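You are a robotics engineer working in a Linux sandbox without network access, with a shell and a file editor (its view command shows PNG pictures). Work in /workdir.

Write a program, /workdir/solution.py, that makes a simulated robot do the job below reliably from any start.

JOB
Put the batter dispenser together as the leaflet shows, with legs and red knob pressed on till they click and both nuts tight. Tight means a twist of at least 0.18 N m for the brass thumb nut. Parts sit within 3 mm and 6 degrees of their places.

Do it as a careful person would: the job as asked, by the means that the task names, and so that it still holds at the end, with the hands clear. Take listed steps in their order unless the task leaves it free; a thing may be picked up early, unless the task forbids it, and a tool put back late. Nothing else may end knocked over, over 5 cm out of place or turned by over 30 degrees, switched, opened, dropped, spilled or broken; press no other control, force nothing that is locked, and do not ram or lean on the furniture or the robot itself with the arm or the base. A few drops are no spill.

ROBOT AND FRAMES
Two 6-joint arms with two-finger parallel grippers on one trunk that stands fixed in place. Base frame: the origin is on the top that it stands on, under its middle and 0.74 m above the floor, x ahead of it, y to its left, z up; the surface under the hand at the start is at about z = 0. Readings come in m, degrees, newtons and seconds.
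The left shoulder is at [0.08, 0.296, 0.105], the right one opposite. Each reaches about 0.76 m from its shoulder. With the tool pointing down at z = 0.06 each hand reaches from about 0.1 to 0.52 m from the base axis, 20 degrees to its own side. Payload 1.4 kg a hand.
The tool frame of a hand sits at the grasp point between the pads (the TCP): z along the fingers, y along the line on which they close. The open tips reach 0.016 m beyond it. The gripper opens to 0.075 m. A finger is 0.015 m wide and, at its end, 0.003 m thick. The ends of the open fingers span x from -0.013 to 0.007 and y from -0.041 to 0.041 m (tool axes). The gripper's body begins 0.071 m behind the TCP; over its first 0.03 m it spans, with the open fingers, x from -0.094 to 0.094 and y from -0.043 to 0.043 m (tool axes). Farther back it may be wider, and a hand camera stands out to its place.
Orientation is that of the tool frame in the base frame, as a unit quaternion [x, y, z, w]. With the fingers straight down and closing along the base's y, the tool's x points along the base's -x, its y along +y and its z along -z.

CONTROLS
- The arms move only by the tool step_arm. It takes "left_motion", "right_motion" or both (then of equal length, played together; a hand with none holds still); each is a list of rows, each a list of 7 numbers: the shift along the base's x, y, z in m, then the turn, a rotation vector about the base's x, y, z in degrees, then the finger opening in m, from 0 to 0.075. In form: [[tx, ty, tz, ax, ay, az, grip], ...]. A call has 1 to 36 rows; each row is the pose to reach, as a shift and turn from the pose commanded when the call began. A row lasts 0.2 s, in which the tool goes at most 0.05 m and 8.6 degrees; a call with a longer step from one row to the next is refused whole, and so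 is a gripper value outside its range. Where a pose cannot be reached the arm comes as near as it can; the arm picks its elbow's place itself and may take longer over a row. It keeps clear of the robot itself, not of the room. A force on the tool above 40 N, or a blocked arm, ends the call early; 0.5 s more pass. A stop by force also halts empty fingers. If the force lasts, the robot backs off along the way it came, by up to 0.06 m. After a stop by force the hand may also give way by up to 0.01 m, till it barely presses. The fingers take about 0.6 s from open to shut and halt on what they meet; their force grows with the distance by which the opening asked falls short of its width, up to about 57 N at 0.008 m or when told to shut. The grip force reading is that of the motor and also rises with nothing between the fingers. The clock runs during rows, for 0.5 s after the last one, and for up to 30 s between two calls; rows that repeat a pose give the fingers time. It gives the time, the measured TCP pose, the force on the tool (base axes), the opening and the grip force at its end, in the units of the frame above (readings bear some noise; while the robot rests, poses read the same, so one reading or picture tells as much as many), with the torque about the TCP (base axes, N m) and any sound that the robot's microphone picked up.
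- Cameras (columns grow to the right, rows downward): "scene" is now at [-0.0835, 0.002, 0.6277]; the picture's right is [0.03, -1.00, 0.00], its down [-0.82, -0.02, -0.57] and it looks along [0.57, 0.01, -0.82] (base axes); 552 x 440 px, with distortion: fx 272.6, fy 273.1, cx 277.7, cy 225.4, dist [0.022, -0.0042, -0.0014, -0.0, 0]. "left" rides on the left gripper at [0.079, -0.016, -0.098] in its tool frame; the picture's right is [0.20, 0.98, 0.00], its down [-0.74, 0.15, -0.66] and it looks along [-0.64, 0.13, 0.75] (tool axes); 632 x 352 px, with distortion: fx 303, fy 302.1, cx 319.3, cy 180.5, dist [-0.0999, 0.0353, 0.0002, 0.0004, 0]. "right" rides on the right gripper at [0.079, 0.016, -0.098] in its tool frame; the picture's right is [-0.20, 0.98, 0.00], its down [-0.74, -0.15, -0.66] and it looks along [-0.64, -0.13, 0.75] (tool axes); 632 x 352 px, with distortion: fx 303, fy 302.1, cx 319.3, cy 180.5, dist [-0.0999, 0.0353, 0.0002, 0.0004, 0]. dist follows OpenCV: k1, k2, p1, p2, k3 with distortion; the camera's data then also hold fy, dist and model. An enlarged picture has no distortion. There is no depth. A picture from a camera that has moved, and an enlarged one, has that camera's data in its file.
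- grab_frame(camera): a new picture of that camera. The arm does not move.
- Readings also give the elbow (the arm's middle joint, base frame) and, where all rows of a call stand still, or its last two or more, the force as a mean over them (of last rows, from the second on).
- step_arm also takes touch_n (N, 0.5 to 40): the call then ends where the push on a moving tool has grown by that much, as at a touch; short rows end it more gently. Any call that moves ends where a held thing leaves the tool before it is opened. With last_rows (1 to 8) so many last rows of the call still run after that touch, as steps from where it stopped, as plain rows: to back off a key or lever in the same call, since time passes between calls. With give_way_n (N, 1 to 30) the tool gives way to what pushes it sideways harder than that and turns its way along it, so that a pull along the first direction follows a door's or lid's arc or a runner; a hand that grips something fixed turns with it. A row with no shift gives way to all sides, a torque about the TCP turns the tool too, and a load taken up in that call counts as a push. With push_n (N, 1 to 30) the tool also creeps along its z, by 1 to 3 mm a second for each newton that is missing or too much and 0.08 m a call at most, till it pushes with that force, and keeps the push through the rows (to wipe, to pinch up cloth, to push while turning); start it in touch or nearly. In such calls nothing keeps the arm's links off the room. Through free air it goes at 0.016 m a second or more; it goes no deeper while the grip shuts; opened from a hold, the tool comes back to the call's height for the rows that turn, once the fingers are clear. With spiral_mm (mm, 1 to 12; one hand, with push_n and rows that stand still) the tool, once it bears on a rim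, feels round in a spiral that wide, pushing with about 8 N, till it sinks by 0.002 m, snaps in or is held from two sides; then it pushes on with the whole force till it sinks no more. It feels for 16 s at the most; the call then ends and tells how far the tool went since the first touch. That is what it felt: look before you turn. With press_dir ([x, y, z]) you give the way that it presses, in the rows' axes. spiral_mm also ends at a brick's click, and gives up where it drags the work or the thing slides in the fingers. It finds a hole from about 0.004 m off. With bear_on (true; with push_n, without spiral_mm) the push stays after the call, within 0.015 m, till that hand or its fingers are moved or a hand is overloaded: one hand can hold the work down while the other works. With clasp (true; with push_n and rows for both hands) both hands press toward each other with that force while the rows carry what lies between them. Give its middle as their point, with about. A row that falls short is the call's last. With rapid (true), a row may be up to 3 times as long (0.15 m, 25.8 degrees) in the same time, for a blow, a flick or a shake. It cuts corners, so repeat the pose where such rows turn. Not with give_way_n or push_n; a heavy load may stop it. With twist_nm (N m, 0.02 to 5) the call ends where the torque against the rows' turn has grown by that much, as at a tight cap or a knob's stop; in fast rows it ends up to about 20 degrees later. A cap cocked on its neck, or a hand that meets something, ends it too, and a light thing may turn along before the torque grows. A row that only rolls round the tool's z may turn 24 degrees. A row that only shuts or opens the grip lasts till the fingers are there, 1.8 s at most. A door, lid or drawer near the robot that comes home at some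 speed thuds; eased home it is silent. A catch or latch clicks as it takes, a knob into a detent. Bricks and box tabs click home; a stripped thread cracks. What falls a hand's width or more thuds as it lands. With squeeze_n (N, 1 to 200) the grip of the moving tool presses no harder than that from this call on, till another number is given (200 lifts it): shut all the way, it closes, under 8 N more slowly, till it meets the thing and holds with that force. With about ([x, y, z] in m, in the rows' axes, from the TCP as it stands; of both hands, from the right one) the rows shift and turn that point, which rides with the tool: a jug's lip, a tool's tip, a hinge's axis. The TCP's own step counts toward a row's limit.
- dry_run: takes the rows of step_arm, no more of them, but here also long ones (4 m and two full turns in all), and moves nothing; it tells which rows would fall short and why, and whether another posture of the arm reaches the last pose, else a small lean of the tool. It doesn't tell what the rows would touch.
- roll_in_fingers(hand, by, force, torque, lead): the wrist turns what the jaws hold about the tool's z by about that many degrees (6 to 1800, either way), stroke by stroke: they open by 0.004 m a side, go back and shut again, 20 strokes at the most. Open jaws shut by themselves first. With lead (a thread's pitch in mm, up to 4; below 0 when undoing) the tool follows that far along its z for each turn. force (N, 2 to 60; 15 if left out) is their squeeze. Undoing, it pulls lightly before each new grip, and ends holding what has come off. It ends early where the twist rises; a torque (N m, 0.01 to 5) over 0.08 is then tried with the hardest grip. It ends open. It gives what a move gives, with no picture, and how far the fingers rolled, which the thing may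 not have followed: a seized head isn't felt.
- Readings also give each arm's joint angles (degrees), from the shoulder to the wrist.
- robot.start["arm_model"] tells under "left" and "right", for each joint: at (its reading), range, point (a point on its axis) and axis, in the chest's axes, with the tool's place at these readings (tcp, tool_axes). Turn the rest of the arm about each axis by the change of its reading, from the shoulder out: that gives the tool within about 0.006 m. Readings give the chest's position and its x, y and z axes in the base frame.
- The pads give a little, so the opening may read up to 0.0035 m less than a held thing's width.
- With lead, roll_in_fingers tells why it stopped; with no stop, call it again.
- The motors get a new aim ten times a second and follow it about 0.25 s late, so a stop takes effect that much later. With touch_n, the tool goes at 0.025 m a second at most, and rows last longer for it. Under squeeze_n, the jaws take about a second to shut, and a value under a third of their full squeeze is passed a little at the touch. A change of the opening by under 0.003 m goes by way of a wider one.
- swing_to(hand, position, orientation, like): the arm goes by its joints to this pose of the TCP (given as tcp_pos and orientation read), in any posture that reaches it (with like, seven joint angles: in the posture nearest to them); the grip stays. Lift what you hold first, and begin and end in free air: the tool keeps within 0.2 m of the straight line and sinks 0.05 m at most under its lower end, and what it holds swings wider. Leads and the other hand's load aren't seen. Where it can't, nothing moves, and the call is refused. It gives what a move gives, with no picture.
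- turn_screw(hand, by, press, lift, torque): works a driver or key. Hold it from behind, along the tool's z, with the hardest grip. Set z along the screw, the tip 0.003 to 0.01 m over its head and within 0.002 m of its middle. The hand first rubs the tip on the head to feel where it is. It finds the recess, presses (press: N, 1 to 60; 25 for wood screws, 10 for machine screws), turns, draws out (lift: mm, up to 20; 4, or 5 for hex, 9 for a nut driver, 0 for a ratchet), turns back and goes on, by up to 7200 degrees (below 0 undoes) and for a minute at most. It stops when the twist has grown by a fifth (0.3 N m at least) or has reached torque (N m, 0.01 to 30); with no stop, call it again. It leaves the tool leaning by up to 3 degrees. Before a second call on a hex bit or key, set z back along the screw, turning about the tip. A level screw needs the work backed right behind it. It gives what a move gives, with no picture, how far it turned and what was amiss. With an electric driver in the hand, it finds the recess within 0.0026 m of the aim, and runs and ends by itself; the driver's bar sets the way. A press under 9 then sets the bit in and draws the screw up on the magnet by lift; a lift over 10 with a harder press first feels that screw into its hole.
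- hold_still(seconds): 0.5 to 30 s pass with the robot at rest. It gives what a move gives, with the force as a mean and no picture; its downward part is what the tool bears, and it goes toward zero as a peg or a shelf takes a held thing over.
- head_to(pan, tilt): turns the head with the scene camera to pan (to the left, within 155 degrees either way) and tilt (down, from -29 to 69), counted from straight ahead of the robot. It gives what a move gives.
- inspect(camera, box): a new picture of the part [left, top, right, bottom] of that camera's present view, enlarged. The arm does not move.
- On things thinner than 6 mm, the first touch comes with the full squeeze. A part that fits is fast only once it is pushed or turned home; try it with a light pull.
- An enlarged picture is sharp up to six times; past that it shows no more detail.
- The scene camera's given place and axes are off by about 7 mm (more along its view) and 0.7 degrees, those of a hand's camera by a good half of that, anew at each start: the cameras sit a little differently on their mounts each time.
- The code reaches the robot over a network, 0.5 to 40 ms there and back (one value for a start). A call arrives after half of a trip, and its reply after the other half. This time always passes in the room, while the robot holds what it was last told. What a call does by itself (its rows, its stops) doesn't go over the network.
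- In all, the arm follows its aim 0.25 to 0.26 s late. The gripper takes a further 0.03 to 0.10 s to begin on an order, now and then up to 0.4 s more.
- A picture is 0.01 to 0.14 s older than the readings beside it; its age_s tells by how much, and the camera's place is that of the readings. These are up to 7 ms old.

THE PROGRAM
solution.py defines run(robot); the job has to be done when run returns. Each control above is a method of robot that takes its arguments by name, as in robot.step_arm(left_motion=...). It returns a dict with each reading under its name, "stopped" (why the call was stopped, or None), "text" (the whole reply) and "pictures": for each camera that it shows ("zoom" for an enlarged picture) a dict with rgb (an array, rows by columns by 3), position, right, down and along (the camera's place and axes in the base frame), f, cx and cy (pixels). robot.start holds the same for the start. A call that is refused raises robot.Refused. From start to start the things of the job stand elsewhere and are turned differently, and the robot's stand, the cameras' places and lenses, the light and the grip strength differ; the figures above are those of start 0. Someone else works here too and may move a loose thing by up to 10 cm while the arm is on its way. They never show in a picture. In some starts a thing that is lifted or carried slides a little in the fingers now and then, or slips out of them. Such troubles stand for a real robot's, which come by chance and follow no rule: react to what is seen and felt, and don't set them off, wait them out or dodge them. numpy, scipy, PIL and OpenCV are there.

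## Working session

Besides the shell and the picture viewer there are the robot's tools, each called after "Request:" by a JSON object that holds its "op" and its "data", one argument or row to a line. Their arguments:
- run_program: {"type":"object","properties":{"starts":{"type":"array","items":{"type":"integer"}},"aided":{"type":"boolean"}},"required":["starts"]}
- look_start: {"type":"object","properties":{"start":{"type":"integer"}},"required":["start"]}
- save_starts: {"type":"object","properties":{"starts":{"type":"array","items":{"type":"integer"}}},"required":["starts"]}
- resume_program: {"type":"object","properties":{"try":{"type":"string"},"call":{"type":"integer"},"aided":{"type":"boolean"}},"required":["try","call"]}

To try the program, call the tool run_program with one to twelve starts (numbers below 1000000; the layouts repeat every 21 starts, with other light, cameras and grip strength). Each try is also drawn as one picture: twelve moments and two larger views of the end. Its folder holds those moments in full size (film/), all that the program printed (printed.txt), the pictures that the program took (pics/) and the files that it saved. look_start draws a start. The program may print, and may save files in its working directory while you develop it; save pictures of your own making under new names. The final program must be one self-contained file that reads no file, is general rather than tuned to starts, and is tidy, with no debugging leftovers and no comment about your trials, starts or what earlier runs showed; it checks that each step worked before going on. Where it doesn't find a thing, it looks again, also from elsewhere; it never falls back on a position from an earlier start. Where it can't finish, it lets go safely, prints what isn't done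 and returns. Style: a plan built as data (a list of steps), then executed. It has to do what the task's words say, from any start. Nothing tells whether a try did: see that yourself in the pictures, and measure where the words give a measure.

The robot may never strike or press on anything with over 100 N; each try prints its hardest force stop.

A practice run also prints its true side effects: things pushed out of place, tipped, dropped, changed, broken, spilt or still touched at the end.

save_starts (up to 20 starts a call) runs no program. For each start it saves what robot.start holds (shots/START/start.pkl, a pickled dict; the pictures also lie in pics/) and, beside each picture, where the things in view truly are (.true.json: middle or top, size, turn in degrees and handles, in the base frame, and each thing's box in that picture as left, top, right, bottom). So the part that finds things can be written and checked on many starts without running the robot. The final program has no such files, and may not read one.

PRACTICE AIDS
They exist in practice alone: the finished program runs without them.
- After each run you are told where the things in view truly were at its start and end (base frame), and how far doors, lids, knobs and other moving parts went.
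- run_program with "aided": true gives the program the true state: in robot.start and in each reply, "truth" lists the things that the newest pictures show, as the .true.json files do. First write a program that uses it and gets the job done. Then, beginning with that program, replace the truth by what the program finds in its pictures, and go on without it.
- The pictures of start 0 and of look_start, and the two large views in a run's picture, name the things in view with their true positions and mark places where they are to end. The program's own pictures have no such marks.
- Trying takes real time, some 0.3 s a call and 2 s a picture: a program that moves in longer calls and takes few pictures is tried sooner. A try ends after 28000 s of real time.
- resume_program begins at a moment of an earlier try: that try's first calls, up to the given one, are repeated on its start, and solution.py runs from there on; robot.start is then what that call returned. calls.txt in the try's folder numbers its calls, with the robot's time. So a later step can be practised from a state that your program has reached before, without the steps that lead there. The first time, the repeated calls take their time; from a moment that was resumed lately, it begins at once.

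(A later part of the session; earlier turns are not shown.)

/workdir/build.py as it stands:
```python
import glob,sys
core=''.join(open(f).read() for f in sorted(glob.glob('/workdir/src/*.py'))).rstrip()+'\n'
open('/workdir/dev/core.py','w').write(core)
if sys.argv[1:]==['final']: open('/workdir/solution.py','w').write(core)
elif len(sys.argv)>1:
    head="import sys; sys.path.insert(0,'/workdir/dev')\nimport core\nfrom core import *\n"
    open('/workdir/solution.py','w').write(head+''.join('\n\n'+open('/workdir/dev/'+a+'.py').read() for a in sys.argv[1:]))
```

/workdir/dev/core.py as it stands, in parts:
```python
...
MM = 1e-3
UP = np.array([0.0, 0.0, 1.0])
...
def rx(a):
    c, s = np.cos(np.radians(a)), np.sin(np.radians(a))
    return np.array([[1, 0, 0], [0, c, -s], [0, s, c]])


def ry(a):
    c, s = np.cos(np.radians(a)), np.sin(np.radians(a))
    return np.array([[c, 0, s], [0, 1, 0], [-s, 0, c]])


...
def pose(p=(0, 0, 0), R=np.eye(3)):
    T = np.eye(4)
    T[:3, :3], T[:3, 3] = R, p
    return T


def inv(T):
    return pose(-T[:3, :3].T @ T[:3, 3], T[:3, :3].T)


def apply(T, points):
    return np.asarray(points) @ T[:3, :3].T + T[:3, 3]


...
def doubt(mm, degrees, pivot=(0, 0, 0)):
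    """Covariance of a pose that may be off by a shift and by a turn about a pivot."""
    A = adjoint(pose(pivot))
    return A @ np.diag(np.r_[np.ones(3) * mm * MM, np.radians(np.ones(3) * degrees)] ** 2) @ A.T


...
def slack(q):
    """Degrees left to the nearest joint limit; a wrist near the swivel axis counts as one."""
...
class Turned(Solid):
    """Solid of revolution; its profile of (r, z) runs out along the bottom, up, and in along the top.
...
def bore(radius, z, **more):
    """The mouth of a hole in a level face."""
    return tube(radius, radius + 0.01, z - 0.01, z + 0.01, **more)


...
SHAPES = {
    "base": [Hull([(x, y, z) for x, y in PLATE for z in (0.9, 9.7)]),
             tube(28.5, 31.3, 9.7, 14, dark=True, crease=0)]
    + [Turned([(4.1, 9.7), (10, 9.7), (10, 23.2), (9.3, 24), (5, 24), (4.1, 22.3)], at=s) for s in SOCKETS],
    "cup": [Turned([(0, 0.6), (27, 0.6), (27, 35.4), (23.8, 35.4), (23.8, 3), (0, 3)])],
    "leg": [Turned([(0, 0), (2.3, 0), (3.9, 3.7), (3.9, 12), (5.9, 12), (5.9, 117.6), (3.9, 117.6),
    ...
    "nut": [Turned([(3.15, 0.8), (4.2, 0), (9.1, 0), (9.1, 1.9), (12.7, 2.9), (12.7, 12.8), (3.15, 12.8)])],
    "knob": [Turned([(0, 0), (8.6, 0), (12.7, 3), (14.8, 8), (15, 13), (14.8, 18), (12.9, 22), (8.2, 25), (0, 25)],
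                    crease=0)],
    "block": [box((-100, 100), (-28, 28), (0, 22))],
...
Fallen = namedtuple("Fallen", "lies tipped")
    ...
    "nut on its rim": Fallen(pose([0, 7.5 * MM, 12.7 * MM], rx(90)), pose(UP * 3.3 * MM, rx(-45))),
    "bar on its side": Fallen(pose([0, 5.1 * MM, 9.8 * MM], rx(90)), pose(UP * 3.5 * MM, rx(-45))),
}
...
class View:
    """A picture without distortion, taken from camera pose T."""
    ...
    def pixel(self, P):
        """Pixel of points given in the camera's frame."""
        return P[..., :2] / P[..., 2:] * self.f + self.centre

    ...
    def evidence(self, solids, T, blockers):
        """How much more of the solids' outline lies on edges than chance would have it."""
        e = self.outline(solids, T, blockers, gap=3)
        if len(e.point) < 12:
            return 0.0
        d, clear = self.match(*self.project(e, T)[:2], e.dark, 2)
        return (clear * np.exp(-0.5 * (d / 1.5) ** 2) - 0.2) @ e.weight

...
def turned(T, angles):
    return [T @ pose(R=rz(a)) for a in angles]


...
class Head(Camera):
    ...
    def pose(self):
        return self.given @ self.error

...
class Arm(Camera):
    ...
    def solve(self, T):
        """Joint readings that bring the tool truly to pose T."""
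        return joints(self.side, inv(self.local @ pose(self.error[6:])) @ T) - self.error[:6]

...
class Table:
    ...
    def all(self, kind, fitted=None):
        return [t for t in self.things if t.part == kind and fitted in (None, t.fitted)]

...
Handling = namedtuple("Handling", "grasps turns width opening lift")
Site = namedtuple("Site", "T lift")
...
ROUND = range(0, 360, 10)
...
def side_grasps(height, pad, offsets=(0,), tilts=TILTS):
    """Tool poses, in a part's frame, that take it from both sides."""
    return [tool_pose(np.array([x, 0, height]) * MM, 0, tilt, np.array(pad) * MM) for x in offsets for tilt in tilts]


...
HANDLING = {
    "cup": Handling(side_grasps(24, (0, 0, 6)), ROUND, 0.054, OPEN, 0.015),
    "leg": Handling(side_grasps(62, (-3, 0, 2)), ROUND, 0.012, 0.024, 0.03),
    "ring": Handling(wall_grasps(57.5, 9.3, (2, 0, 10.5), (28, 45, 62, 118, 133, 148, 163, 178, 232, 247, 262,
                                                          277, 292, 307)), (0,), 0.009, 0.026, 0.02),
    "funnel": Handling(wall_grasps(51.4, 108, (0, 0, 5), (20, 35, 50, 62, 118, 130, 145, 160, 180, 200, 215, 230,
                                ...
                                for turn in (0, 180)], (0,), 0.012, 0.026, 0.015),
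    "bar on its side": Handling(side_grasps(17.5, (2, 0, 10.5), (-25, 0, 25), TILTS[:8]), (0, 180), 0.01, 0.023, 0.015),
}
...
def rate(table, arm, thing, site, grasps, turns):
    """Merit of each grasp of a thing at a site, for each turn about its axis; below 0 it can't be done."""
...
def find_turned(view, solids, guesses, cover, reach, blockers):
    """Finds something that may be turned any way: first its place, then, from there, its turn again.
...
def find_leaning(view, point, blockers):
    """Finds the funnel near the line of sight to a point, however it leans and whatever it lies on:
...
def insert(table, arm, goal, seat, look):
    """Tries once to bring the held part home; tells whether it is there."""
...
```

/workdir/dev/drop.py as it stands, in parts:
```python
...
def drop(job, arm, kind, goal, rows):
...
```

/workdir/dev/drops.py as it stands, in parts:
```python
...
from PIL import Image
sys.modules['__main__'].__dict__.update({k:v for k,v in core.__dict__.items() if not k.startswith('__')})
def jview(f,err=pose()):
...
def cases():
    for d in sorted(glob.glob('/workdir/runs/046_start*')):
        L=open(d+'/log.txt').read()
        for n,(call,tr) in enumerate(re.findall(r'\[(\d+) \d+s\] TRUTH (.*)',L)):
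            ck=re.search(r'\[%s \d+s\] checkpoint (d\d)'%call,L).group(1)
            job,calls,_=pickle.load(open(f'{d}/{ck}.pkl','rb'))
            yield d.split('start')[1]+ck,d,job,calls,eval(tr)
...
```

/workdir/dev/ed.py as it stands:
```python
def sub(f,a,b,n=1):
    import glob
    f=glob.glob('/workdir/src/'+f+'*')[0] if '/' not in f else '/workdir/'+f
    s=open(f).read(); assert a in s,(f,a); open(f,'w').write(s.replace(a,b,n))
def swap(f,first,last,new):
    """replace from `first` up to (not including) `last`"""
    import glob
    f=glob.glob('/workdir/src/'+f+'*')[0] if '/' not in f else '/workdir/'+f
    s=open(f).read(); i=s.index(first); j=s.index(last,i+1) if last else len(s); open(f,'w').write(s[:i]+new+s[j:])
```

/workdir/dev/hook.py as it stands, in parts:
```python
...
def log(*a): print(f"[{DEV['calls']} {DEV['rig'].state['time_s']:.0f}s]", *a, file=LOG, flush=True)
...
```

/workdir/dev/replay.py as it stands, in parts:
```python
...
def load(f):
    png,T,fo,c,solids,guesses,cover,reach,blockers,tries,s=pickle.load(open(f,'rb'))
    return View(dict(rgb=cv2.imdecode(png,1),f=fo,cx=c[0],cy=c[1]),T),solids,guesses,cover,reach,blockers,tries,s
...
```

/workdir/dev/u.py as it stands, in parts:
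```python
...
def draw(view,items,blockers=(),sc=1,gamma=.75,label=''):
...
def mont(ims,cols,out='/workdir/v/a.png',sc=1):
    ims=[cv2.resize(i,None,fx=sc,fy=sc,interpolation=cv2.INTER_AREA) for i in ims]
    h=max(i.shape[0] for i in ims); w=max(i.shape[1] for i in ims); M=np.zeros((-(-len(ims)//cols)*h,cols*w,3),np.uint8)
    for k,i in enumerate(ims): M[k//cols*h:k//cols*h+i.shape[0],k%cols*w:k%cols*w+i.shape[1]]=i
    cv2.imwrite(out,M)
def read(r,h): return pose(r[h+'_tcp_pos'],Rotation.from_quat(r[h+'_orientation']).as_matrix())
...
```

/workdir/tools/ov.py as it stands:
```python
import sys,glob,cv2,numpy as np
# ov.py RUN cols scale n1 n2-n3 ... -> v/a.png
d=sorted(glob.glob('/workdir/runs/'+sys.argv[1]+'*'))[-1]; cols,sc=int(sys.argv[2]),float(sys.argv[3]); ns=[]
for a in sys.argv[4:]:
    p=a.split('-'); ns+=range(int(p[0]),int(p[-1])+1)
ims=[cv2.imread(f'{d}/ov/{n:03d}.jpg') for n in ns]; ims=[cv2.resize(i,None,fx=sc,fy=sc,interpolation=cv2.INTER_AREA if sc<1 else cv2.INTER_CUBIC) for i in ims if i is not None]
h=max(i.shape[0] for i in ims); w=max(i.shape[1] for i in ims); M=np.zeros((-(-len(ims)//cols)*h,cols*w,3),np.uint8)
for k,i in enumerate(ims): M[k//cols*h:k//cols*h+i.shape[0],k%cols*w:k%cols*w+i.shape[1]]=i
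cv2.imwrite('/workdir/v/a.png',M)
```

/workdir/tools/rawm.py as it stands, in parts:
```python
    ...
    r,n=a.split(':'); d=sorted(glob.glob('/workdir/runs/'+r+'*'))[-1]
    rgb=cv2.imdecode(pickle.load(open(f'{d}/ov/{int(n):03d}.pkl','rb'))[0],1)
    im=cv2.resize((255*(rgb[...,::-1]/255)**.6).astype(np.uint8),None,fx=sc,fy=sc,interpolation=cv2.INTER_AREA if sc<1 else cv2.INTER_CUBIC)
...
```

Request:
{"op": "run_program", "data": {
  "starts": [4,6,9,12,15,19,5,7,8,11],
  "aided": true
}}

```text
start 4: the program crashed; ended at 188 s after 121 calls; force stops 0; side effects: none; picture: runs/047_start4/film.png
truly, at the start (base frame, m): dispenser base middle [0.261, 0.156, 0.012], turned 83.0 degrees; drip cup middle [0.395, 0.565, 0.018], turned -6.0 degrees; carrier ring middle [0.259, 0.409, 0.014], turned 125.0 degrees; batter funnel middle [0.511, -0.198, 0.07], turned -95.0 degrees; valve plunger middle [0.449, 0.19, 0.078], turned -93.0 degrees; guide bar middle [0.486, 0.084, 0.005], turned -1.0 degrees; dispenser leg middle [0.457, 0.334, 0.075], turned -93.0 degrees; dispenser leg middle [0.454, 0.286, 0.075], turned -93.0 degrees; dispenser leg middle [0.452, 0.238, 0.075], turned -93.0 degrees; brass thumb nut middle [0.342, -0.361, 0.007], turned 160.0 degrees; brass thumb nut middle [0.363, -0.208, 0.007], turned -167.0 degrees; red plunger knob middle [0.287, -0.206, 0.013], turned -169.0 degrees; funnel rest middle [0.515, -0.154, 0.038], turned -85.0 degrees; drying block middle [0.453, 0.262, 0.011], turned -93.0 degrees; dispenser leaflet middle [0.626, 0.458, 0.133], turned -89.0 degrees
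truly, at the end (base frame, m): dispenser base middle [0.261, 0.156, 0.012], turned 83.0 degrees; drip cup middle [0.395, 0.565, 0.018], turned -6.0 degrees; carrier ring middle [0.259, 0.409, 0.014], turned 125.0 degrees; batter funnel middle [0.511, -0.198, 0.07], turned -95.0 degrees; valve plunger middle [0.449, 0.19, 0.078], turned -93.0 degrees; guide bar middle [0.486, 0.084, 0.005], turned -1.0 degrees; dispenser leg middle [0.457, 0.334, 0.075], turned -93.0 degrees; dispenser leg middle [0.454, 0.286, 0.075], turned -93.0 degrees; dispenser leg middle [0.452, 0.238, 0.075], turned -93.0 degrees; brass thumb nut middle [0.342, -0.361, 0.007], turned 160.0 degrees; brass thumb nut middle [0.363, -0.208, 0.007], turned -167.0 degrees; red plunger knob middle [0.511, -0.259, 0.013], turned 49.0 degrees; funnel rest middle [0.515, -0.154, 0.038], turned -85.0 degrees
DONE
knob 0; knob 0; knob 180; Traceback (most recent call last):
  File "<frozen runpy>", line 203, in _run_module_as_main
  File "<frozen runpy>", line 88, in _run_code
  File "solution.py", line 149, in run
    try: fetch_drop(job, kind, int(rng.integers(6, 12))); print(kind, DEV['ft'] and DEV['ft'][1], end='; '); checkpoint(job, f'{kind}{n}')
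         ~~~~~~~~~~^^^^^^^^^^^^^^^^^^^^^^^^^^^^^^^^^^^^^
  File "solution.py", line 132, in fetch_drop
    if not hold.arm: hold = job.hold_for(thing, thing.T); hold = hold._replace(turns=hold.turns * 2)
                                                                                     ~~~~~~~~~~~^~~
TypeError: unsupported operand type(s) for *: 'NoneType' and 'int'

start 6: the program ran to its end; ended at 240 s after 162 calls; force stops 0; side effects: doser knob on the floor; picture: runs/047_start6/film.png
truly, at the start (base frame, m): dispenser base middle [0.4, 0.085, 0.012], turned -97.0 degrees; drip cup middle [0.334, 0.517, 0.018], turned -77.0 degrees; carrier ring middle [0.219, 0.34, 0.014], turned -84.0 degrees; batter funnel middle [0.476, -0.147, 0.07], turned -96.0 degrees; valve plunger middle [0.383, 0.233, 0.078], turned -112.0 degrees; guide bar middle [0.089, -0.152, 0.005], turned -51.0 degrees; dispenser leg middle [0.438, 0.366, 0.075], turned -112.0 degrees; dispenser leg middle [0.419, 0.322, 0.075], turned -112.0 degrees; dispenser leg middle [0.401, 0.277, 0.075], turned -112.0 degrees; brass thumb nut middle [0.178, 0.062, 0.007], turned -26.0 degrees; brass thumb nut middle [0.161, -0.04, 0.007], turned -160.0 degrees; red plunger knob middle [0.286, -0.254, 0.013], turned -52.0 degrees; drying block middle [0.41, 0.3, 0.011], turned -112.0 degrees; funnel rest middle [0.481, -0.102, 0.038], turned -86.0 degrees; dispenser leaflet middle [0.6, 0.457, 0.133], turned -87.0 degrees
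truly, at the end (base frame, m): dispenser base middle [0.4, 0.085, 0.012], turned -97.0 degrees; drip cup middle [0.444, 0.501, 0.018], turned -70.0 degrees; carrier ring middle [0.219, 0.34, 0.014], turned -84.0 degrees; batter funnel middle [0.525, -0.017, 0.037], turned -69.0 degrees; valve plunger middle [0.383, 0.233, 0.078], turned -112.0 degrees; guide bar middle [0.089, -0.152, 0.005], turned -51.0 degrees; dispenser leg middle [0.438, 0.366, 0.075], turned -112.0 degrees; dispenser leg middle [0.419, 0.322, 0.075], turned -112.0 degrees; dispenser leg middle [0.401, 0.277, 0.075], turned -112.0 degrees; brass thumb nut middle [0.178, 0.062, 0.007], turned -26.0 degrees; brass thumb nut middle [0.161, -0.04, 0.007], turned -160.0 degrees; funnel rest middle [0.459, -0.113, 0.038], turned -85.0 degrees; drying block middle [0.41, 0.3, 0.011], turned -112.0 degrees
DONE
knob 180; knob can't find the knob; cup 0; cup 0; funnel 64; no hold

start 9: the program crashed; ended at 213 s after 144 calls; force stops 0; side effects: none; picture: runs/047_start9/film.png
truly, at the start (base frame, m): dispenser base middle [0.196, -0.023, 0.012], turned 95.0 degrees; drip cup middle [0.233, 0.399, 0.018], turned 50.0 degrees; carrier ring middle [0.223, 0.232, 0.014], turned 68.0 degrees; batter funnel middle [0.549, -0.277, 0.07], turned -127.0 degrees; valve plunger middle [0.473, 0.153, 0.078], turned -82.0 degrees; guide bar middle [0.33, -0.254, 0.005], turned -74.0 degrees; dispenser leg middle [0.453, 0.296, 0.075], turned -82.0 degrees; dispenser leg middle [0.459, 0.248, 0.075], turned -82.0 degrees; dispenser leg middle [0.466, 0.2, 0.075], turned -82.0 degrees; brass thumb nut middle [0.346, -0.079, 0.007], turned -3.0 degrees; red plunger knob middle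 [0.326, 0.028, 0.013], turned 38.0 degrees; drying block middle [0.463, 0.224, 0.011], turned -82.0 degrees; funnel rest middle [0.576, -0.242, 0.038], turned -117.0 degrees; dispenser leaflet middle [0.623, 0.29, 0.133], turned -88.0 degrees
truly, at the end (base frame, m): dispenser base middle [0.207, 0.049, 0.012], turned 96.0 degrees; drip cup middle [0.233, 0.399, 0.018], turned 50.0 degrees; carrier ring middle [0.223, 0.232, 0.014], turned 68.0 degrees; batter funnel middle [0.549, -0.277, 0.07], turned -127.0 degrees; valve plunger middle [0.473, 0.153, 0.078], turned -82.0 degrees; guide bar middle [0.33, -0.254, 0.005], turned -74.0 degrees; dispenser leg middle [0.453, 0.296, 0.075], turned -82.0 degrees; dispenser leg middle [0.459, 0.248, 0.075], turned -82.0 degrees; dispenser leg middle [0.466, 0.2, 0.075], turned -82.0 degrees; brass thumb nut middle [0.346, -0.079, 0.007], turned -3.0 degrees; brass thumb nut middle [0.23, -0.404, 0.007], turned 14.0 degrees; red plunger knob middle [0.272, 0.091, 0.023], turned -136.0 degrees; drying block middle [0.463, 0.224, 0.011], turned -82.0 degrees
0 the base is not where it was
DONE
knob 106; knob 180; knob 180; Traceback (most recent call last):
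  File "<frozen runpy>", line 203, in _run_module_as_main
  File "<frozen runpy>", line 88, in _run_code
  File "solution.py", line 149, in run
    try: fetch_drop(job, kind, int(rng.integers(6, 12))); print(kind, DEV['ft'] and DEV['ft'][1], end='; '); checkpoint(job, f'{kind}{n}')
         ~~~~~~~~~~^^^^^^^^^^^^^^^^^^^^^^^^^^^^^^^^^^^^^
  File "solution.py", line 132, in fetch_drop
    if not hold.arm: hold = job.hold_for(thing, thing.T); hold = hold._replace(turns=hold.turns * 2)
                                                                                     ~~~~~~~~~~~^~~
TypeError: unsupported operand type(s) for *: 'NoneType' and 'int'

start 12: the program ran to its end; ended at 417 s after 303 calls; force stops 0; side effects: doser knob on the floor; picture: runs/047_start12/film.png
truly, at the start (base frame, m): dispenser base middle [0.209, 0.048, 0.012], turned -52.0 degrees; drip cup middle [0.259, 0.507, 0.018], turned 36.0 degrees; carrier ring middle [0.226, 0.299, 0.014], turned 25.0 degrees; batter funnel middle [0.3, -0.255, 0.07], turned -94.0 degrees; valve plunger middle [0.389, 0.227, 0.078], turned -83.0 degrees; guide bar middle [0.442, 0.013, 0.005], turned 27.0 degrees; dispenser leg middle [0.372, 0.37, 0.075], turned -83.0 degrees; dispenser leg middle [0.384, 0.327, 0.075], turned -81.0 degrees; dispenser leg middle [0.383, 0.274, 0.075], turned -83.0 degrees; brass thumb nut middle [0.381, -0.079, 0.007], turned -162.0 degrees; brass thumb nut middle [0.464, -0.176, 0.007], turned -104.0 degrees; red plunger knob middle [0.126, -0.145, 0.013], turned 23.0 degrees; drying block middle [0.381, 0.298, 0.011], turned -83.0 degrees; funnel rest middle [0.303, -0.211, 0.038], turned -84.0 degrees; dispenser leaflet middle [0.558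, 0.403, 0.133], turned -92.0 degrees
truly, at the end (base frame, m): dispenser base middle [0.192, -0.043, 0.012], turned -52.0 degrees; drip cup middle [0.343, 0.408, 0.029], turned 172.0 degrees; carrier ring middle [0.226, 0.299, 0.014], turned 25.0 degrees; batter funnel middle [0.347, -0.217, 0.07], turned 2.0 degrees; valve plunger middle [0.389, 0.227, 0.078], turned -83.0 degrees; guide bar middle [0.478, 0.035, 0.005], turned 28.0 degrees; dispenser leg middle [0.372, 0.37, 0.075], turned -83.0 degrees; dispenser leg middle [0.378, 0.322, 0.075], turned -84.0 degrees; dispenser leg middle [0.383, 0.274, 0.075], turned -83.0 degrees; brass thumb nut middle [0.385, -0.084, 0.007], turned -163.0 degrees; brass thumb nut middle [0.464, -0.176, 0.007], turned -104.0 degrees; dispenser leaflet middle [0.558, 0.403, 0.133], turned -92.0 degrees; drying block middle [0.381, 0.298, 0.011], turned -83.0 degrees
0 the base is not where it was
DONE
knob 90; knob can't find the knob; cup 0; cup 150; funnel 56; in rest 1

start 15: the program ran to its end; ended at 322 s after 223 calls; force stops 0; side effects: none; picture: runs/047_start15/film.png
truly, at the start (base frame, m): dispenser base middle [0.376, -0.112, 0.012], turned 125.0 degrees; drip cup middle [0.214, 0.354, 0.018], turned 165.0 degrees; carrier ring middle [0.25, 0.156, 0.014], turned 102.0 degrees; batter funnel middle [0.497, -0.409, 0.07], turned -130.0 degrees; valve plunger middle [0.409, 0.141, 0.078], turned -116.0 degrees; guide bar middle [0.276, -0.361, 0.005], turned 172.0 degrees; dispenser leg middle [0.472, 0.271, 0.075], turned -116.0 degrees; dispenser leg middle [0.451, 0.228, 0.075], turned -116.0 degrees; dispenser leg middle [0.43, 0.185, 0.075], turned -116.0 degrees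; brass thumb nut middle [0.197, -0.269, 0.007], turned 166.0 degrees; red plunger knob middle [0.551, -0.179, 0.013], turned -107.0 degrees; drying block middle [0.441, 0.206, 0.011], turned -116.0 degrees; funnel rest middle [0.525, -0.375, 0.038], turned -120.0 degrees; dispenser leaflet middle [0.629, 0.2, 0.133], turned -90.0 degrees
truly, at the end (base frame, m): dispenser base middle [0.376, -0.112, 0.012], turned 125.0 degrees; drip cup middle [0.326, 0.335, 0.018], turned 155.0 degrees; carrier ring middle [0.25, 0.156, 0.014], turned 102.0 degrees; batter funnel middle [0.491, -0.414, 0.07], turned -136.0 degrees; valve plunger middle [0.409, 0.141, 0.078], turned -116.0 degrees; guide bar middle [0.276, -0.361, 0.005], turned 172.0 degrees; dispenser leg middle [0.472, 0.271, 0.075], turned -116.0 degrees; dispenser leg middle [0.451, 0.228, 0.075], turned -116.0 degrees; dispenser leg middle [0.43, 0.185, 0.075], turned -116.0 degrees; brass thumb nut middle [0.194, -0.427, 0.007], turned 155.0 degrees; brass thumb nut middle [0.197, -0.269, 0.007], turned 166.0 degrees; red plunger knob middle [0.524, -0.142, 0.013], turned -39.0 degrees; funnel rest middle [0.522, -0.382, 0.038], turned -118.0 degrees
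DONE
knob 0; knob 180; knob 90; knob 0; cup 0; cup 0; funnel 0; in rest 0

start 19: the program ran to its end; ended at 371 s after 232 calls; force stops 0; side effects: doser knob on the floor; picture: runs/047_start19/film.png
truly, at the start (base frame, m): dispenser base middle [0.388, 0.137, 0.012], turned 177.0 degrees; drip cup middle [0.228, 0.366, 0.018], turned -147.0 degrees; carrier ring middle [0.143, 0.141, 0.014], turned 90.0 degrees; batter funnel middle [0.455, -0.188, 0.07], turned -74.0 degrees; valve plunger middle [0.424, 0.326, 0.078], turned -80.0 degrees; guide bar middle [0.546, 0.128, 0.005], turned 73.0 degrees; dispenser leg middle [0.4, 0.468, 0.075], turned -80.0 degrees; dispenser leg middle [0.408, 0.421, 0.075], turned -80.0 degrees; dispenser leg middle [0.416, 0.373, 0.075], turned -80.0 degrees; brass thumb nut middle [0.053, -0.116, 0.007], turned 167.0 degrees; brass thumb nut middle [0.189, -0.129, 0.007], turned -117.0 degrees; red plunger knob middle [0.117, -0.149, 0.013], turned 161.0 degrees; funnel rest middle [0.442, -0.146, 0.038], turned -64.0 degrees; drying block middle [0.412, 0.397, 0.011], turned -80.0 degrees; dispenser leaflet middle [0.616, 0.446, 0.133], turned -92.0 degrees
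truly, at the end (base frame, m): dispenser base middle [0.388, 0.137, 0.012], turned 177.0 degrees; drip cup middle [0.302, 0.32, 0.018], turned -176.0 degrees; carrier ring middle [0.143, 0.141, 0.014], turned 90.0 degrees; batter funnel middle [0.391, -0.148, 0.07], turned -180.0 degrees; valve plunger middle [0.424, 0.326, 0.078], turned -80.0 degrees; guide bar middle [0.546, 0.128, 0.005], turned 73.0 degrees; dispenser leg middle [0.4, 0.468, 0.075], turned -80.0 degrees; dispenser leg middle [0.408, 0.421, 0.075], turned -80.0 degrees; dispenser leg middle [0.416, 0.373, 0.075], turned -80.0 degrees; brass thumb nut middle [0.053, -0.116, 0.007], turned 167.0 degrees; brass thumb nut middle [0.189, -0.129, 0.007], turned -117.0 degrees; funnel rest middle [0.437, -0.147, 0.038], turned -64.0 degrees
DONE
knob 0; knob 0; knob 90; knob can't find the knob; cup 0; cup 0; funnel 56; in rest 1

start 5: the program ran to its end; ended at 298 s after 206 calls; force stops 0; side effects: none; picture: runs/047_start5/film.png
truly, at the start (base frame, m): dispenser base middle [0.176, 0.089, 0.012], turned 176.0 degrees; drip cup middle [0.301, 0.467, 0.018], turned -141.0 degrees; carrier ring middle [0.228, 0.306, 0.014], turned -48.0 degrees; batter funnel middle [0.545, -0.136, 0.07], turned -98.0 degrees; valve plunger middle [0.442, 0.287, 0.078], turned -96.0 degrees; guide bar middle [0.407, 0.125, 0.005], turned 68.0 degrees; dispenser leg middle [0.457, 0.43, 0.075], turned -96.0 degrees; dispenser leg middle [0.452, 0.382, 0.075], turned -96.0 degrees; dispenser leg middle [0.447, 0.335, 0.075], turned -96.0 degrees; brass thumb nut middle [0.43, -0.233, 0.007], turned -79.0 degrees; brass thumb nut middle [0.266, -0.085, 0.007], turned -109.0 degrees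; red plunger knob middle [0.127, -0.147, 0.013], turned -137.0 degrees; funnel rest middle [0.552, -0.092, 0.038], turned -88.0 degrees; drying block middle [0.45, 0.359, 0.011], turned -96.0 degrees; dispenser leaflet middle [0.625, 0.415, 0.133], turned -90.0 degrees
truly, at the end (base frame, m): dispenser base middle [0.176, 0.089, 0.012], turned 176.0 degrees; drip cup middle [0.334, 0.333, 0.018], turned -174.0 degrees; carrier ring middle [0.228, 0.306, 0.014], turned -48.0 degrees; batter funnel middle [0.535, -0.124, 0.07], turned -111.0 degrees; valve plunger middle [0.442, 0.287, 0.078], turned -96.0 degrees; guide bar middle [0.407, 0.125, 0.005], turned 68.0 degrees; dispenser leg middle [0.457, 0.43, 0.075], turned -96.0 degrees; dispenser leg middle [0.452, 0.382, 0.075], turned -96.0 degrees; dispenser leg middle [0.447, 0.335, 0.075], turned -96.0 degrees; brass thumb nut middle [0.43, -0.233, 0.007], turned -79.0 degrees; brass thumb nut middle [0.266, -0.085, 0.007], turned -109.0 degrees; red plunger knob middle [0.38, -0.186, 0.015], turned -59.0 degrees; funnel rest middle [0.55, -0.082, 0.038], turned -96.0 degrees
DONE
knob 0; knob 0; knob 0; knob 90; cup 0; cup 0; funnel 0; in rest 0

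start 7: the program ran to its end; ended at 394 s after 270 calls; force stops 0; side effects: none; picture: runs/047_start7/film.png
truly, at the start (base frame, m): dispenser base middle [0.523, 0.082, 0.012], turned -90.0 degrees; carrier ring middle [0.207, 0.369, 0.014], turned 93.0 degrees; batter funnel middle [0.398, -0.23, 0.07], turned -91.0 degrees; valve plunger middle [0.373, 0.21, 0.078], turned -92.0 degrees; guide bar middle [0.227, 0.21, 0.005], turned -169.0 degrees; dispenser leg middle [0.379, 0.354, 0.075], turned -92.0 degrees; dispenser leg middle [0.377, 0.306, 0.075], turned -92.0 degrees; dispenser leg middle [0.375, 0.258, 0.075], turned -92.0 degrees; brass thumb nut middle [0.309, -0.059, 0.007], turned -95.0 degrees; brass thumb nut middle [0.138, 0.105, 0.007], turned -144.0 degrees; red plunger knob middle [0.32, 0.122, 0.013], turned 137.0 degrees; drying block middle [0.376, 0.282, 0.011], turned -92.0 degrees; funnel rest middle [0.399, -0.185, 0.038], turned -81.0 degrees; dispenser leaflet middle [0.548, 0.45, 0.133], turned -85.0 degrees
truly, at the end (base frame, m): dispenser base middle [0.523, 0.082, 0.012], turned -90.0 degrees; drip cup middle [0.412, 0.569, 0.018], turned 22.0 degrees; carrier ring middle [0.207, 0.369, 0.014], turned 93.0 degrees; batter funnel middle [0.41, -0.211, 0.07], turned -60.0 degrees; valve plunger middle [0.373, 0.21, 0.078], turned -92.0 degrees; guide bar middle [0.227, 0.21, 0.005], turned -169.0 degrees; dispenser leg middle [0.379, 0.354, 0.075], turned -92.0 degrees; dispenser leg middle [0.377, 0.306, 0.075], turned -92.0 degrees; dispenser leg middle [0.375, 0.258, 0.075], turned -92.0 degrees; brass thumb nut middle [0.309, -0.059, 0.007], turned -95.0 degrees; brass thumb nut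 middle [0.138, 0.105, 0.007], turned -144.0 degrees; funnel rest middle [0.387, -0.173, 0.038], turned -82.0 degrees; drying block middle [0.376, 0.282, 0.011], turned -92.0 degrees
DONE
knob 180; knob 0; knob 0; knob 0; cup the cup is not where it was; cup 0; funnel 56; in rest 1

start 8: the program ran to its end; ended at 342 s after 220 calls; force stops 0; side effects: none; picture: runs/047_start8/film.png
truly, at the start (base frame, m): dispenser base middle [0.331, 0.138, 0.012], turned -100.0 degrees; drip cup middle [0.377, 0.538, 0.018], turned 27.0 degrees; carrier ring middle [0.161, 0.465, 0.014], turned 64.0 degrees; batter funnel middle [0.43, -0.143, 0.07], turned -89.0 degrees; valve plunger middle [0.401, 0.295, 0.078], turned -88.0 degrees; guide bar middle [0.121, -0.086, 0.005], turned 60.0 degrees; dispenser leg middle [0.395, 0.439, 0.075], turned -88.0 degrees; dispenser leg middle [0.397, 0.391, 0.075], turned -88.0 degrees; dispenser leg middle [0.399, 0.343, 0.075], turned -88.0 degrees; brass thumb nut middle [0.322, -0.196, 0.007], turned 115.0 degrees; brass thumb nut middle [0.252, -0.077, 0.007], turned 50.0 degrees; red plunger knob middle [0.107, 0.143, 0.013], turned -6.0 degrees; funnel rest middle [0.429, -0.099, 0.038], turned -79.0 degrees; drying block middle [0.398, 0.367, 0.011], turned -88.0 degrees; dispenser leaflet middle [0.552, 0.44, 0.133], turned -92.0 degrees
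truly, at the end (base frame, m): dispenser base middle [0.331, 0.138, 0.012], turned -100.0 degrees; drip cup middle [0.362, 0.616, 0.018], turned -44.0 degrees; carrier ring middle [0.161, 0.465, 0.014], turned 64.0 degrees; batter funnel middle [0.464, -0.094, 0.07], turned -14.0 degrees; valve plunger middle [0.401, 0.295, 0.078], turned -88.0 degrees; guide bar middle [0.121, -0.086, 0.005], turned 60.0 degrees; dispenser leg middle [0.395, 0.439, 0.075], turned -88.0 degrees; dispenser leg middle [0.397, 0.391, 0.075], turned -88.0 degrees; dispenser leg middle [0.399, 0.343, 0.075], turned -88.0 degrees; brass thumb nut middle [0.322, -0.196, 0.007], turned 115.0 degrees; brass thumb nut middle [0.252, -0.077, 0.007], turned 50.0 degrees; red plunger knob middle [0.159, 0.364, 0.013], turned -77.0 degrees; funnel rest middle [0.42, -0.084, 0.038], turned -79.0 degrees; drying block middle [0.398, 0.367, 0.011], turned -88.0 degrees
DONE
knob 0; knob left hand out of reach, approached as fa; knob left hand out of reach, approached as fa; knob left hand out of reach, approached as fa; cup 0; cup 0; funnel 4; in rest 1

start 11: the program ran to its end; ended at 351 s after 256 calls; force stops 0; side effects: none; picture: runs/047_start11/film.png
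truly, at the start (base frame, m): dispenser base middle [0.369, 0.0, 0.012], turned 4.0 degrees; drip cup middle [0.29, 0.368, 0.018], turned 42.0 degrees; carrier ring middle [0.223, 0.183, 0.014], turned 8.0 degrees; batter funnel middle [0.555, -0.276, 0.07], turned -97.0 degrees; valve plunger middle [0.448, 0.19, 0.078], turned -96.0 degrees; guide bar middle [0.431, -0.225, 0.005], turned -98.0 degrees; dispenser leg middle [0.465, 0.333, 0.075], turned -96.0 degrees; dispenser leg middle [0.459, 0.285, 0.075], turned -96.0 degrees; dispenser leg middle [0.454, 0.238, 0.075], turned -96.0 degrees; brass thumb nut middle [0.232, -0.234, 0.007], turned 107.0 degrees; red plunger knob middle [0.317, -0.281, 0.013], turned -118.0 degrees; drying block middle [0.457, 0.262, 0.011], turned -96.0 degrees; funnel rest middle [0.56, -0.232, 0.038], turned -87.0 degrees; dispenser leaflet middle [0.622, 0.338, 0.133], turned -91.0 degrees
truly, at the end (base frame, m): dispenser base middle [0.369, 0.0, 0.012], turned 4.0 degrees; drip cup middle [0.273, 0.533, 0.027], turned -41.0 degrees; carrier ring middle [0.223, 0.183, 0.014], turned 8.0 degrees; batter funnel middle [0.497, -0.228, 0.07], turned -180.0 degrees; valve plunger middle [0.448, 0.19, 0.078], turned -98.0 degrees; guide bar middle [0.431, -0.225, 0.005], turned -98.0 degrees; dispenser leg middle [0.468, 0.333, 0.075], turned -97.0 degrees; dispenser leg middle [0.461, 0.285, 0.075], turned -97.0 degrees; brass thumb nut middle [0.232, -0.234, 0.007], turned 107.0 degrees; red plunger knob middle [0.303, -0.326, 0.015], turned -18.0 degrees; funnel rest middle [0.543, -0.227, 0.038], turned -88.0 degrees; drying block middle [0.458, 0.262, 0.011], turned -98.0 degrees
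DONE
knob 90; knob can't find the knob; cup 0; cup 90; funnel 9; in rest 1
```

```bash
cd /workdir
cat > dev/tknob.py <<'E'
from drops import *
def knobviews():
    for d in sorted(glob.glob('/workdir/runs/047_start*')):
        for n,tr in re.findall(r'KNOBVIEW (\d+) (.*)',open(d+'/log.txt').read()):
            png,T,f,c,solids,guesses,cover,reach,B,tries,s=pickle.load(open(f'{d}/ov/{int(n):03d}.pkl','rb'))
            tr=eval(tr); yield d.split('start')[1]+'-'+n,View(dict(rgb=cv2.imdecode(png,1),f=f,cx=c[0],cy=c[1]),T),s,B,(tr[1] if tr else 0)
if __name__=='__main__':
    ims=[]
    V=list(knobviews()); print(len(V))
    for name,v,s,B,tilt in [x for x in V if x[4]>0]+[x for x in V if x[4]==0][:8]:
        uv=v.pixel(apply(inv(v.T)@s.T,[0,0,.012])).astype(int); im=cv2.copyMakeBorder(draw(v,[]),200,200,200,200,0)[uv[1]+90:uv[1]+310,uv[0]+90:uv[0]+310].copy()
        cv2.putText(im,f'{name} {tilt} {s.score:.2f}',(3,16),0,.55,(0,255,255),1); ims.append(im)
    mont(ims,7)
E
cd dev && python3 tknob.py
```

```text
25
```

View /workdir/v/a.png

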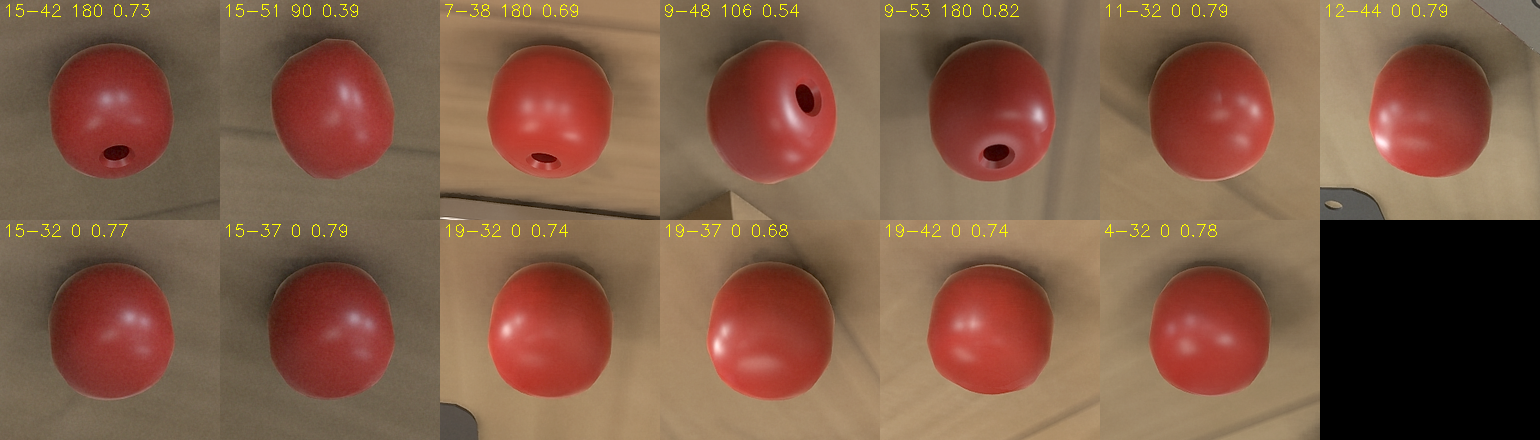

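```bash
cd /workdir && grep -E "lean|TRUTH funnel|PUTBY|put by" runs/047_start6/log.txt | cut -c1-200; n=$(grep " lean " runs/047_start6/log.txt | tail -1 | awk '{print $4}'); python3 tools/ov.py 047_start6 1 1.2 $((10#$n)); cat > /tmp/t.py <<'E'
import sys; sys.path.insert(0,'/workdir/dev')
from drops import *
job,c,_=pickle.load(open('/workdir/runs/047_start6/funnel0.pkl','rb')); tb=job.table
f=sorted(glob.glob('/workdir/runs/047_start6/ov/*.lean'))[-1]
png,T,ff,c,point,B,tr=pickle.load(open(f,'rb')); v=View(dict(rgb=cv2.imdecode(png,1),f=ff,cx=c[0],cy=c[1]),T)
F=tb.all('funnel')[0]; F.T=find_leaning(v,point,B); F.sure=True; print(F.T)
for a in job.rig.arms:
    G=HANDLING['funnel'].grasps; m=rate(tb,a,F,Site(F.T,.09),G,(0,))[:,0]
    print(a.name,sum(slack(a.solve(F.T@g))>3 for g in G),(m>0).sum(),m.max())
E
python3 /tmp/t.py
```

```text
[158 236s] TRUTH funnel ([0.525, -0.017, 0.037], 64, -69.0)
[162 236s]    lean 055 scene funnel LEAN True (526 -17 39) 64 -70 20s TRUE ([0.525, -0.017, 0.037], 64, -69.0)
[162 236s] PUTBY funnel
[162 236s] put by False (450 11 21)
[[ 0.33  0.34  0.88  0.45]
 [-0.89  0.42  0.17  0.01]
 [-0.31 -0.84  0.44  0.02]
 [ 0.    0.    0.    1.  ]]
left 0 0 -1.0
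right 0 0 -1.0
```

View /workdir/v/a.png

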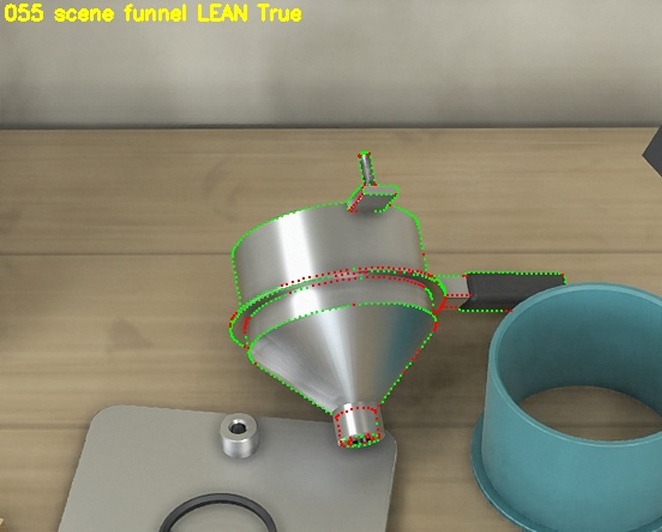

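```bash
cd /workdir && cat > /tmp/e.py <<'E'
import sys; sys.path.insert(0,'/workdir/dev')
from ed import *
sub('20','''    "knob": [Turned([(0, 0), (8.6, 0), (12.7, 3), (14.8, 8), (15, 13), (14.8, 18), (12.9, 22), (8.2, 25), (0, 25)],
                    crease=0)],''','''    "knob": [Turned([(0, 1.4), (3.1, 1.4), (4.4, 0), (8.6, 0), (12.7, 3), (14.8, 8), (15, 13), (14.8, 18),
                     (12.9, 22), (8.2, 25), (0, 25)], crease=0), bore(3.1, 1.3)],''')
sub('20','''    "bar on its side": Fallen(''','''    "knob on its head": Fallen(pose(UP * 25 * MM, rx(180)), pose(UP * 14.5 * MM, ry(85))),
    "knob on its side": Fallen(pose([-12.5 * MM, 0, 15 * MM], ry(90)), pose(UP * 9.5 * MM, ry(-70))),
    "bar on its side": Fallen(''')
sub('60','''    "bar on its side": Handling(''','''    "knob on its head": Handling(side_grasps(13, (0, 0, 8)), ROUND, 0.030, 0.048, 0.015),
    "knob on its side": Handling(side_grasps(15, (0, 0, 8)), (0, 180), 0.030, 0.048, 0.015),
    "bar on its side": Handling(''')
E
python3 /tmp/e.py; python3 build.py; cat > dev/tknob2.py <<'E'
from tknob import *
ims=[]
for name,v,s,B,tilt in sorted(knobviews(),key=lambda x:-x[4])[:14]:
    cover=doubt((5,5,3),(.5,.5,5)); out=[]
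    for kind in ('knob','knob on its head','knob on its side'):
        g=find_turned(v,SHAPES[kind],turned(s.T,ROUND if 'side' in kind else (0,)),cover,.015,B)
        out.append((v.evidence(SHAPES[kind],g.T,B),g.score,kind,g) if g else (0,0,kind,None))
    print(name,tilt,[(round(o[0]),round(float(o[1]),2)) for o in out],flush=True)
    e,sc,kind,g=max(out,key=lambda o:o[0])
    uv=v.pixel(apply(inv(v.T)@s.T,[0,0,.012])).astype(int); im=cv2.copyMakeBorder(draw(v,[(SHAPES[kind],g.T)],B),200,200,200,200,0)[uv[1]+90:uv[1]+310,uv[0]+90:uv[0]+310].copy()
    cv2.putText(im,f'{tilt} {kind[-4:]} {sc:.2f}',(3,16),0,.55,(0,255,255),1); ims.append(im)
mont(ims,7)
E
cd dev; python3 tknob2.py
```

```text
15-42 180 [(93, 0.73), (123, 0.75), (66, 0.54)]
7-38 180 [(98, 0.68), (120, 0.76), (66, 0.48)]
9-53 180 [(106, 0.82), (133, 0.8), (71, 0.58)]
9-48 106 [(69, 0.54), (0, 0.0), (65, 0.54)]
15-51 90 [(0, 0.0), (0, 0.0), (85, 0.64)]
11-32 0 [(102, 0.81), (92, 0.58), (72, 0.58)]
12-44 0 [(104, 0.8), (90, 0.57), (55, 0.48)]
15-32 0 [(99, 0.77), (88, 0.54), (63, 0.52)]
15-37 0 [(103, 0.8), (98, 0.61), (68, 0.55)]
19-32 0 [(93, 0.72), (85, 0.56), (67, 0.56)]
19-37 0 [(91, 0.72), (93, 0.58), (66, 0.55)]
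19-42 0 [(103, 0.74), (105, 0.61), (78, 0.57)]
4-32 0 [(100, 0.8), (96, 0.59), (71, 0.6)]
4-37 0 [(106, 0.77), (85, 0.52), (55, 0.49)]
```

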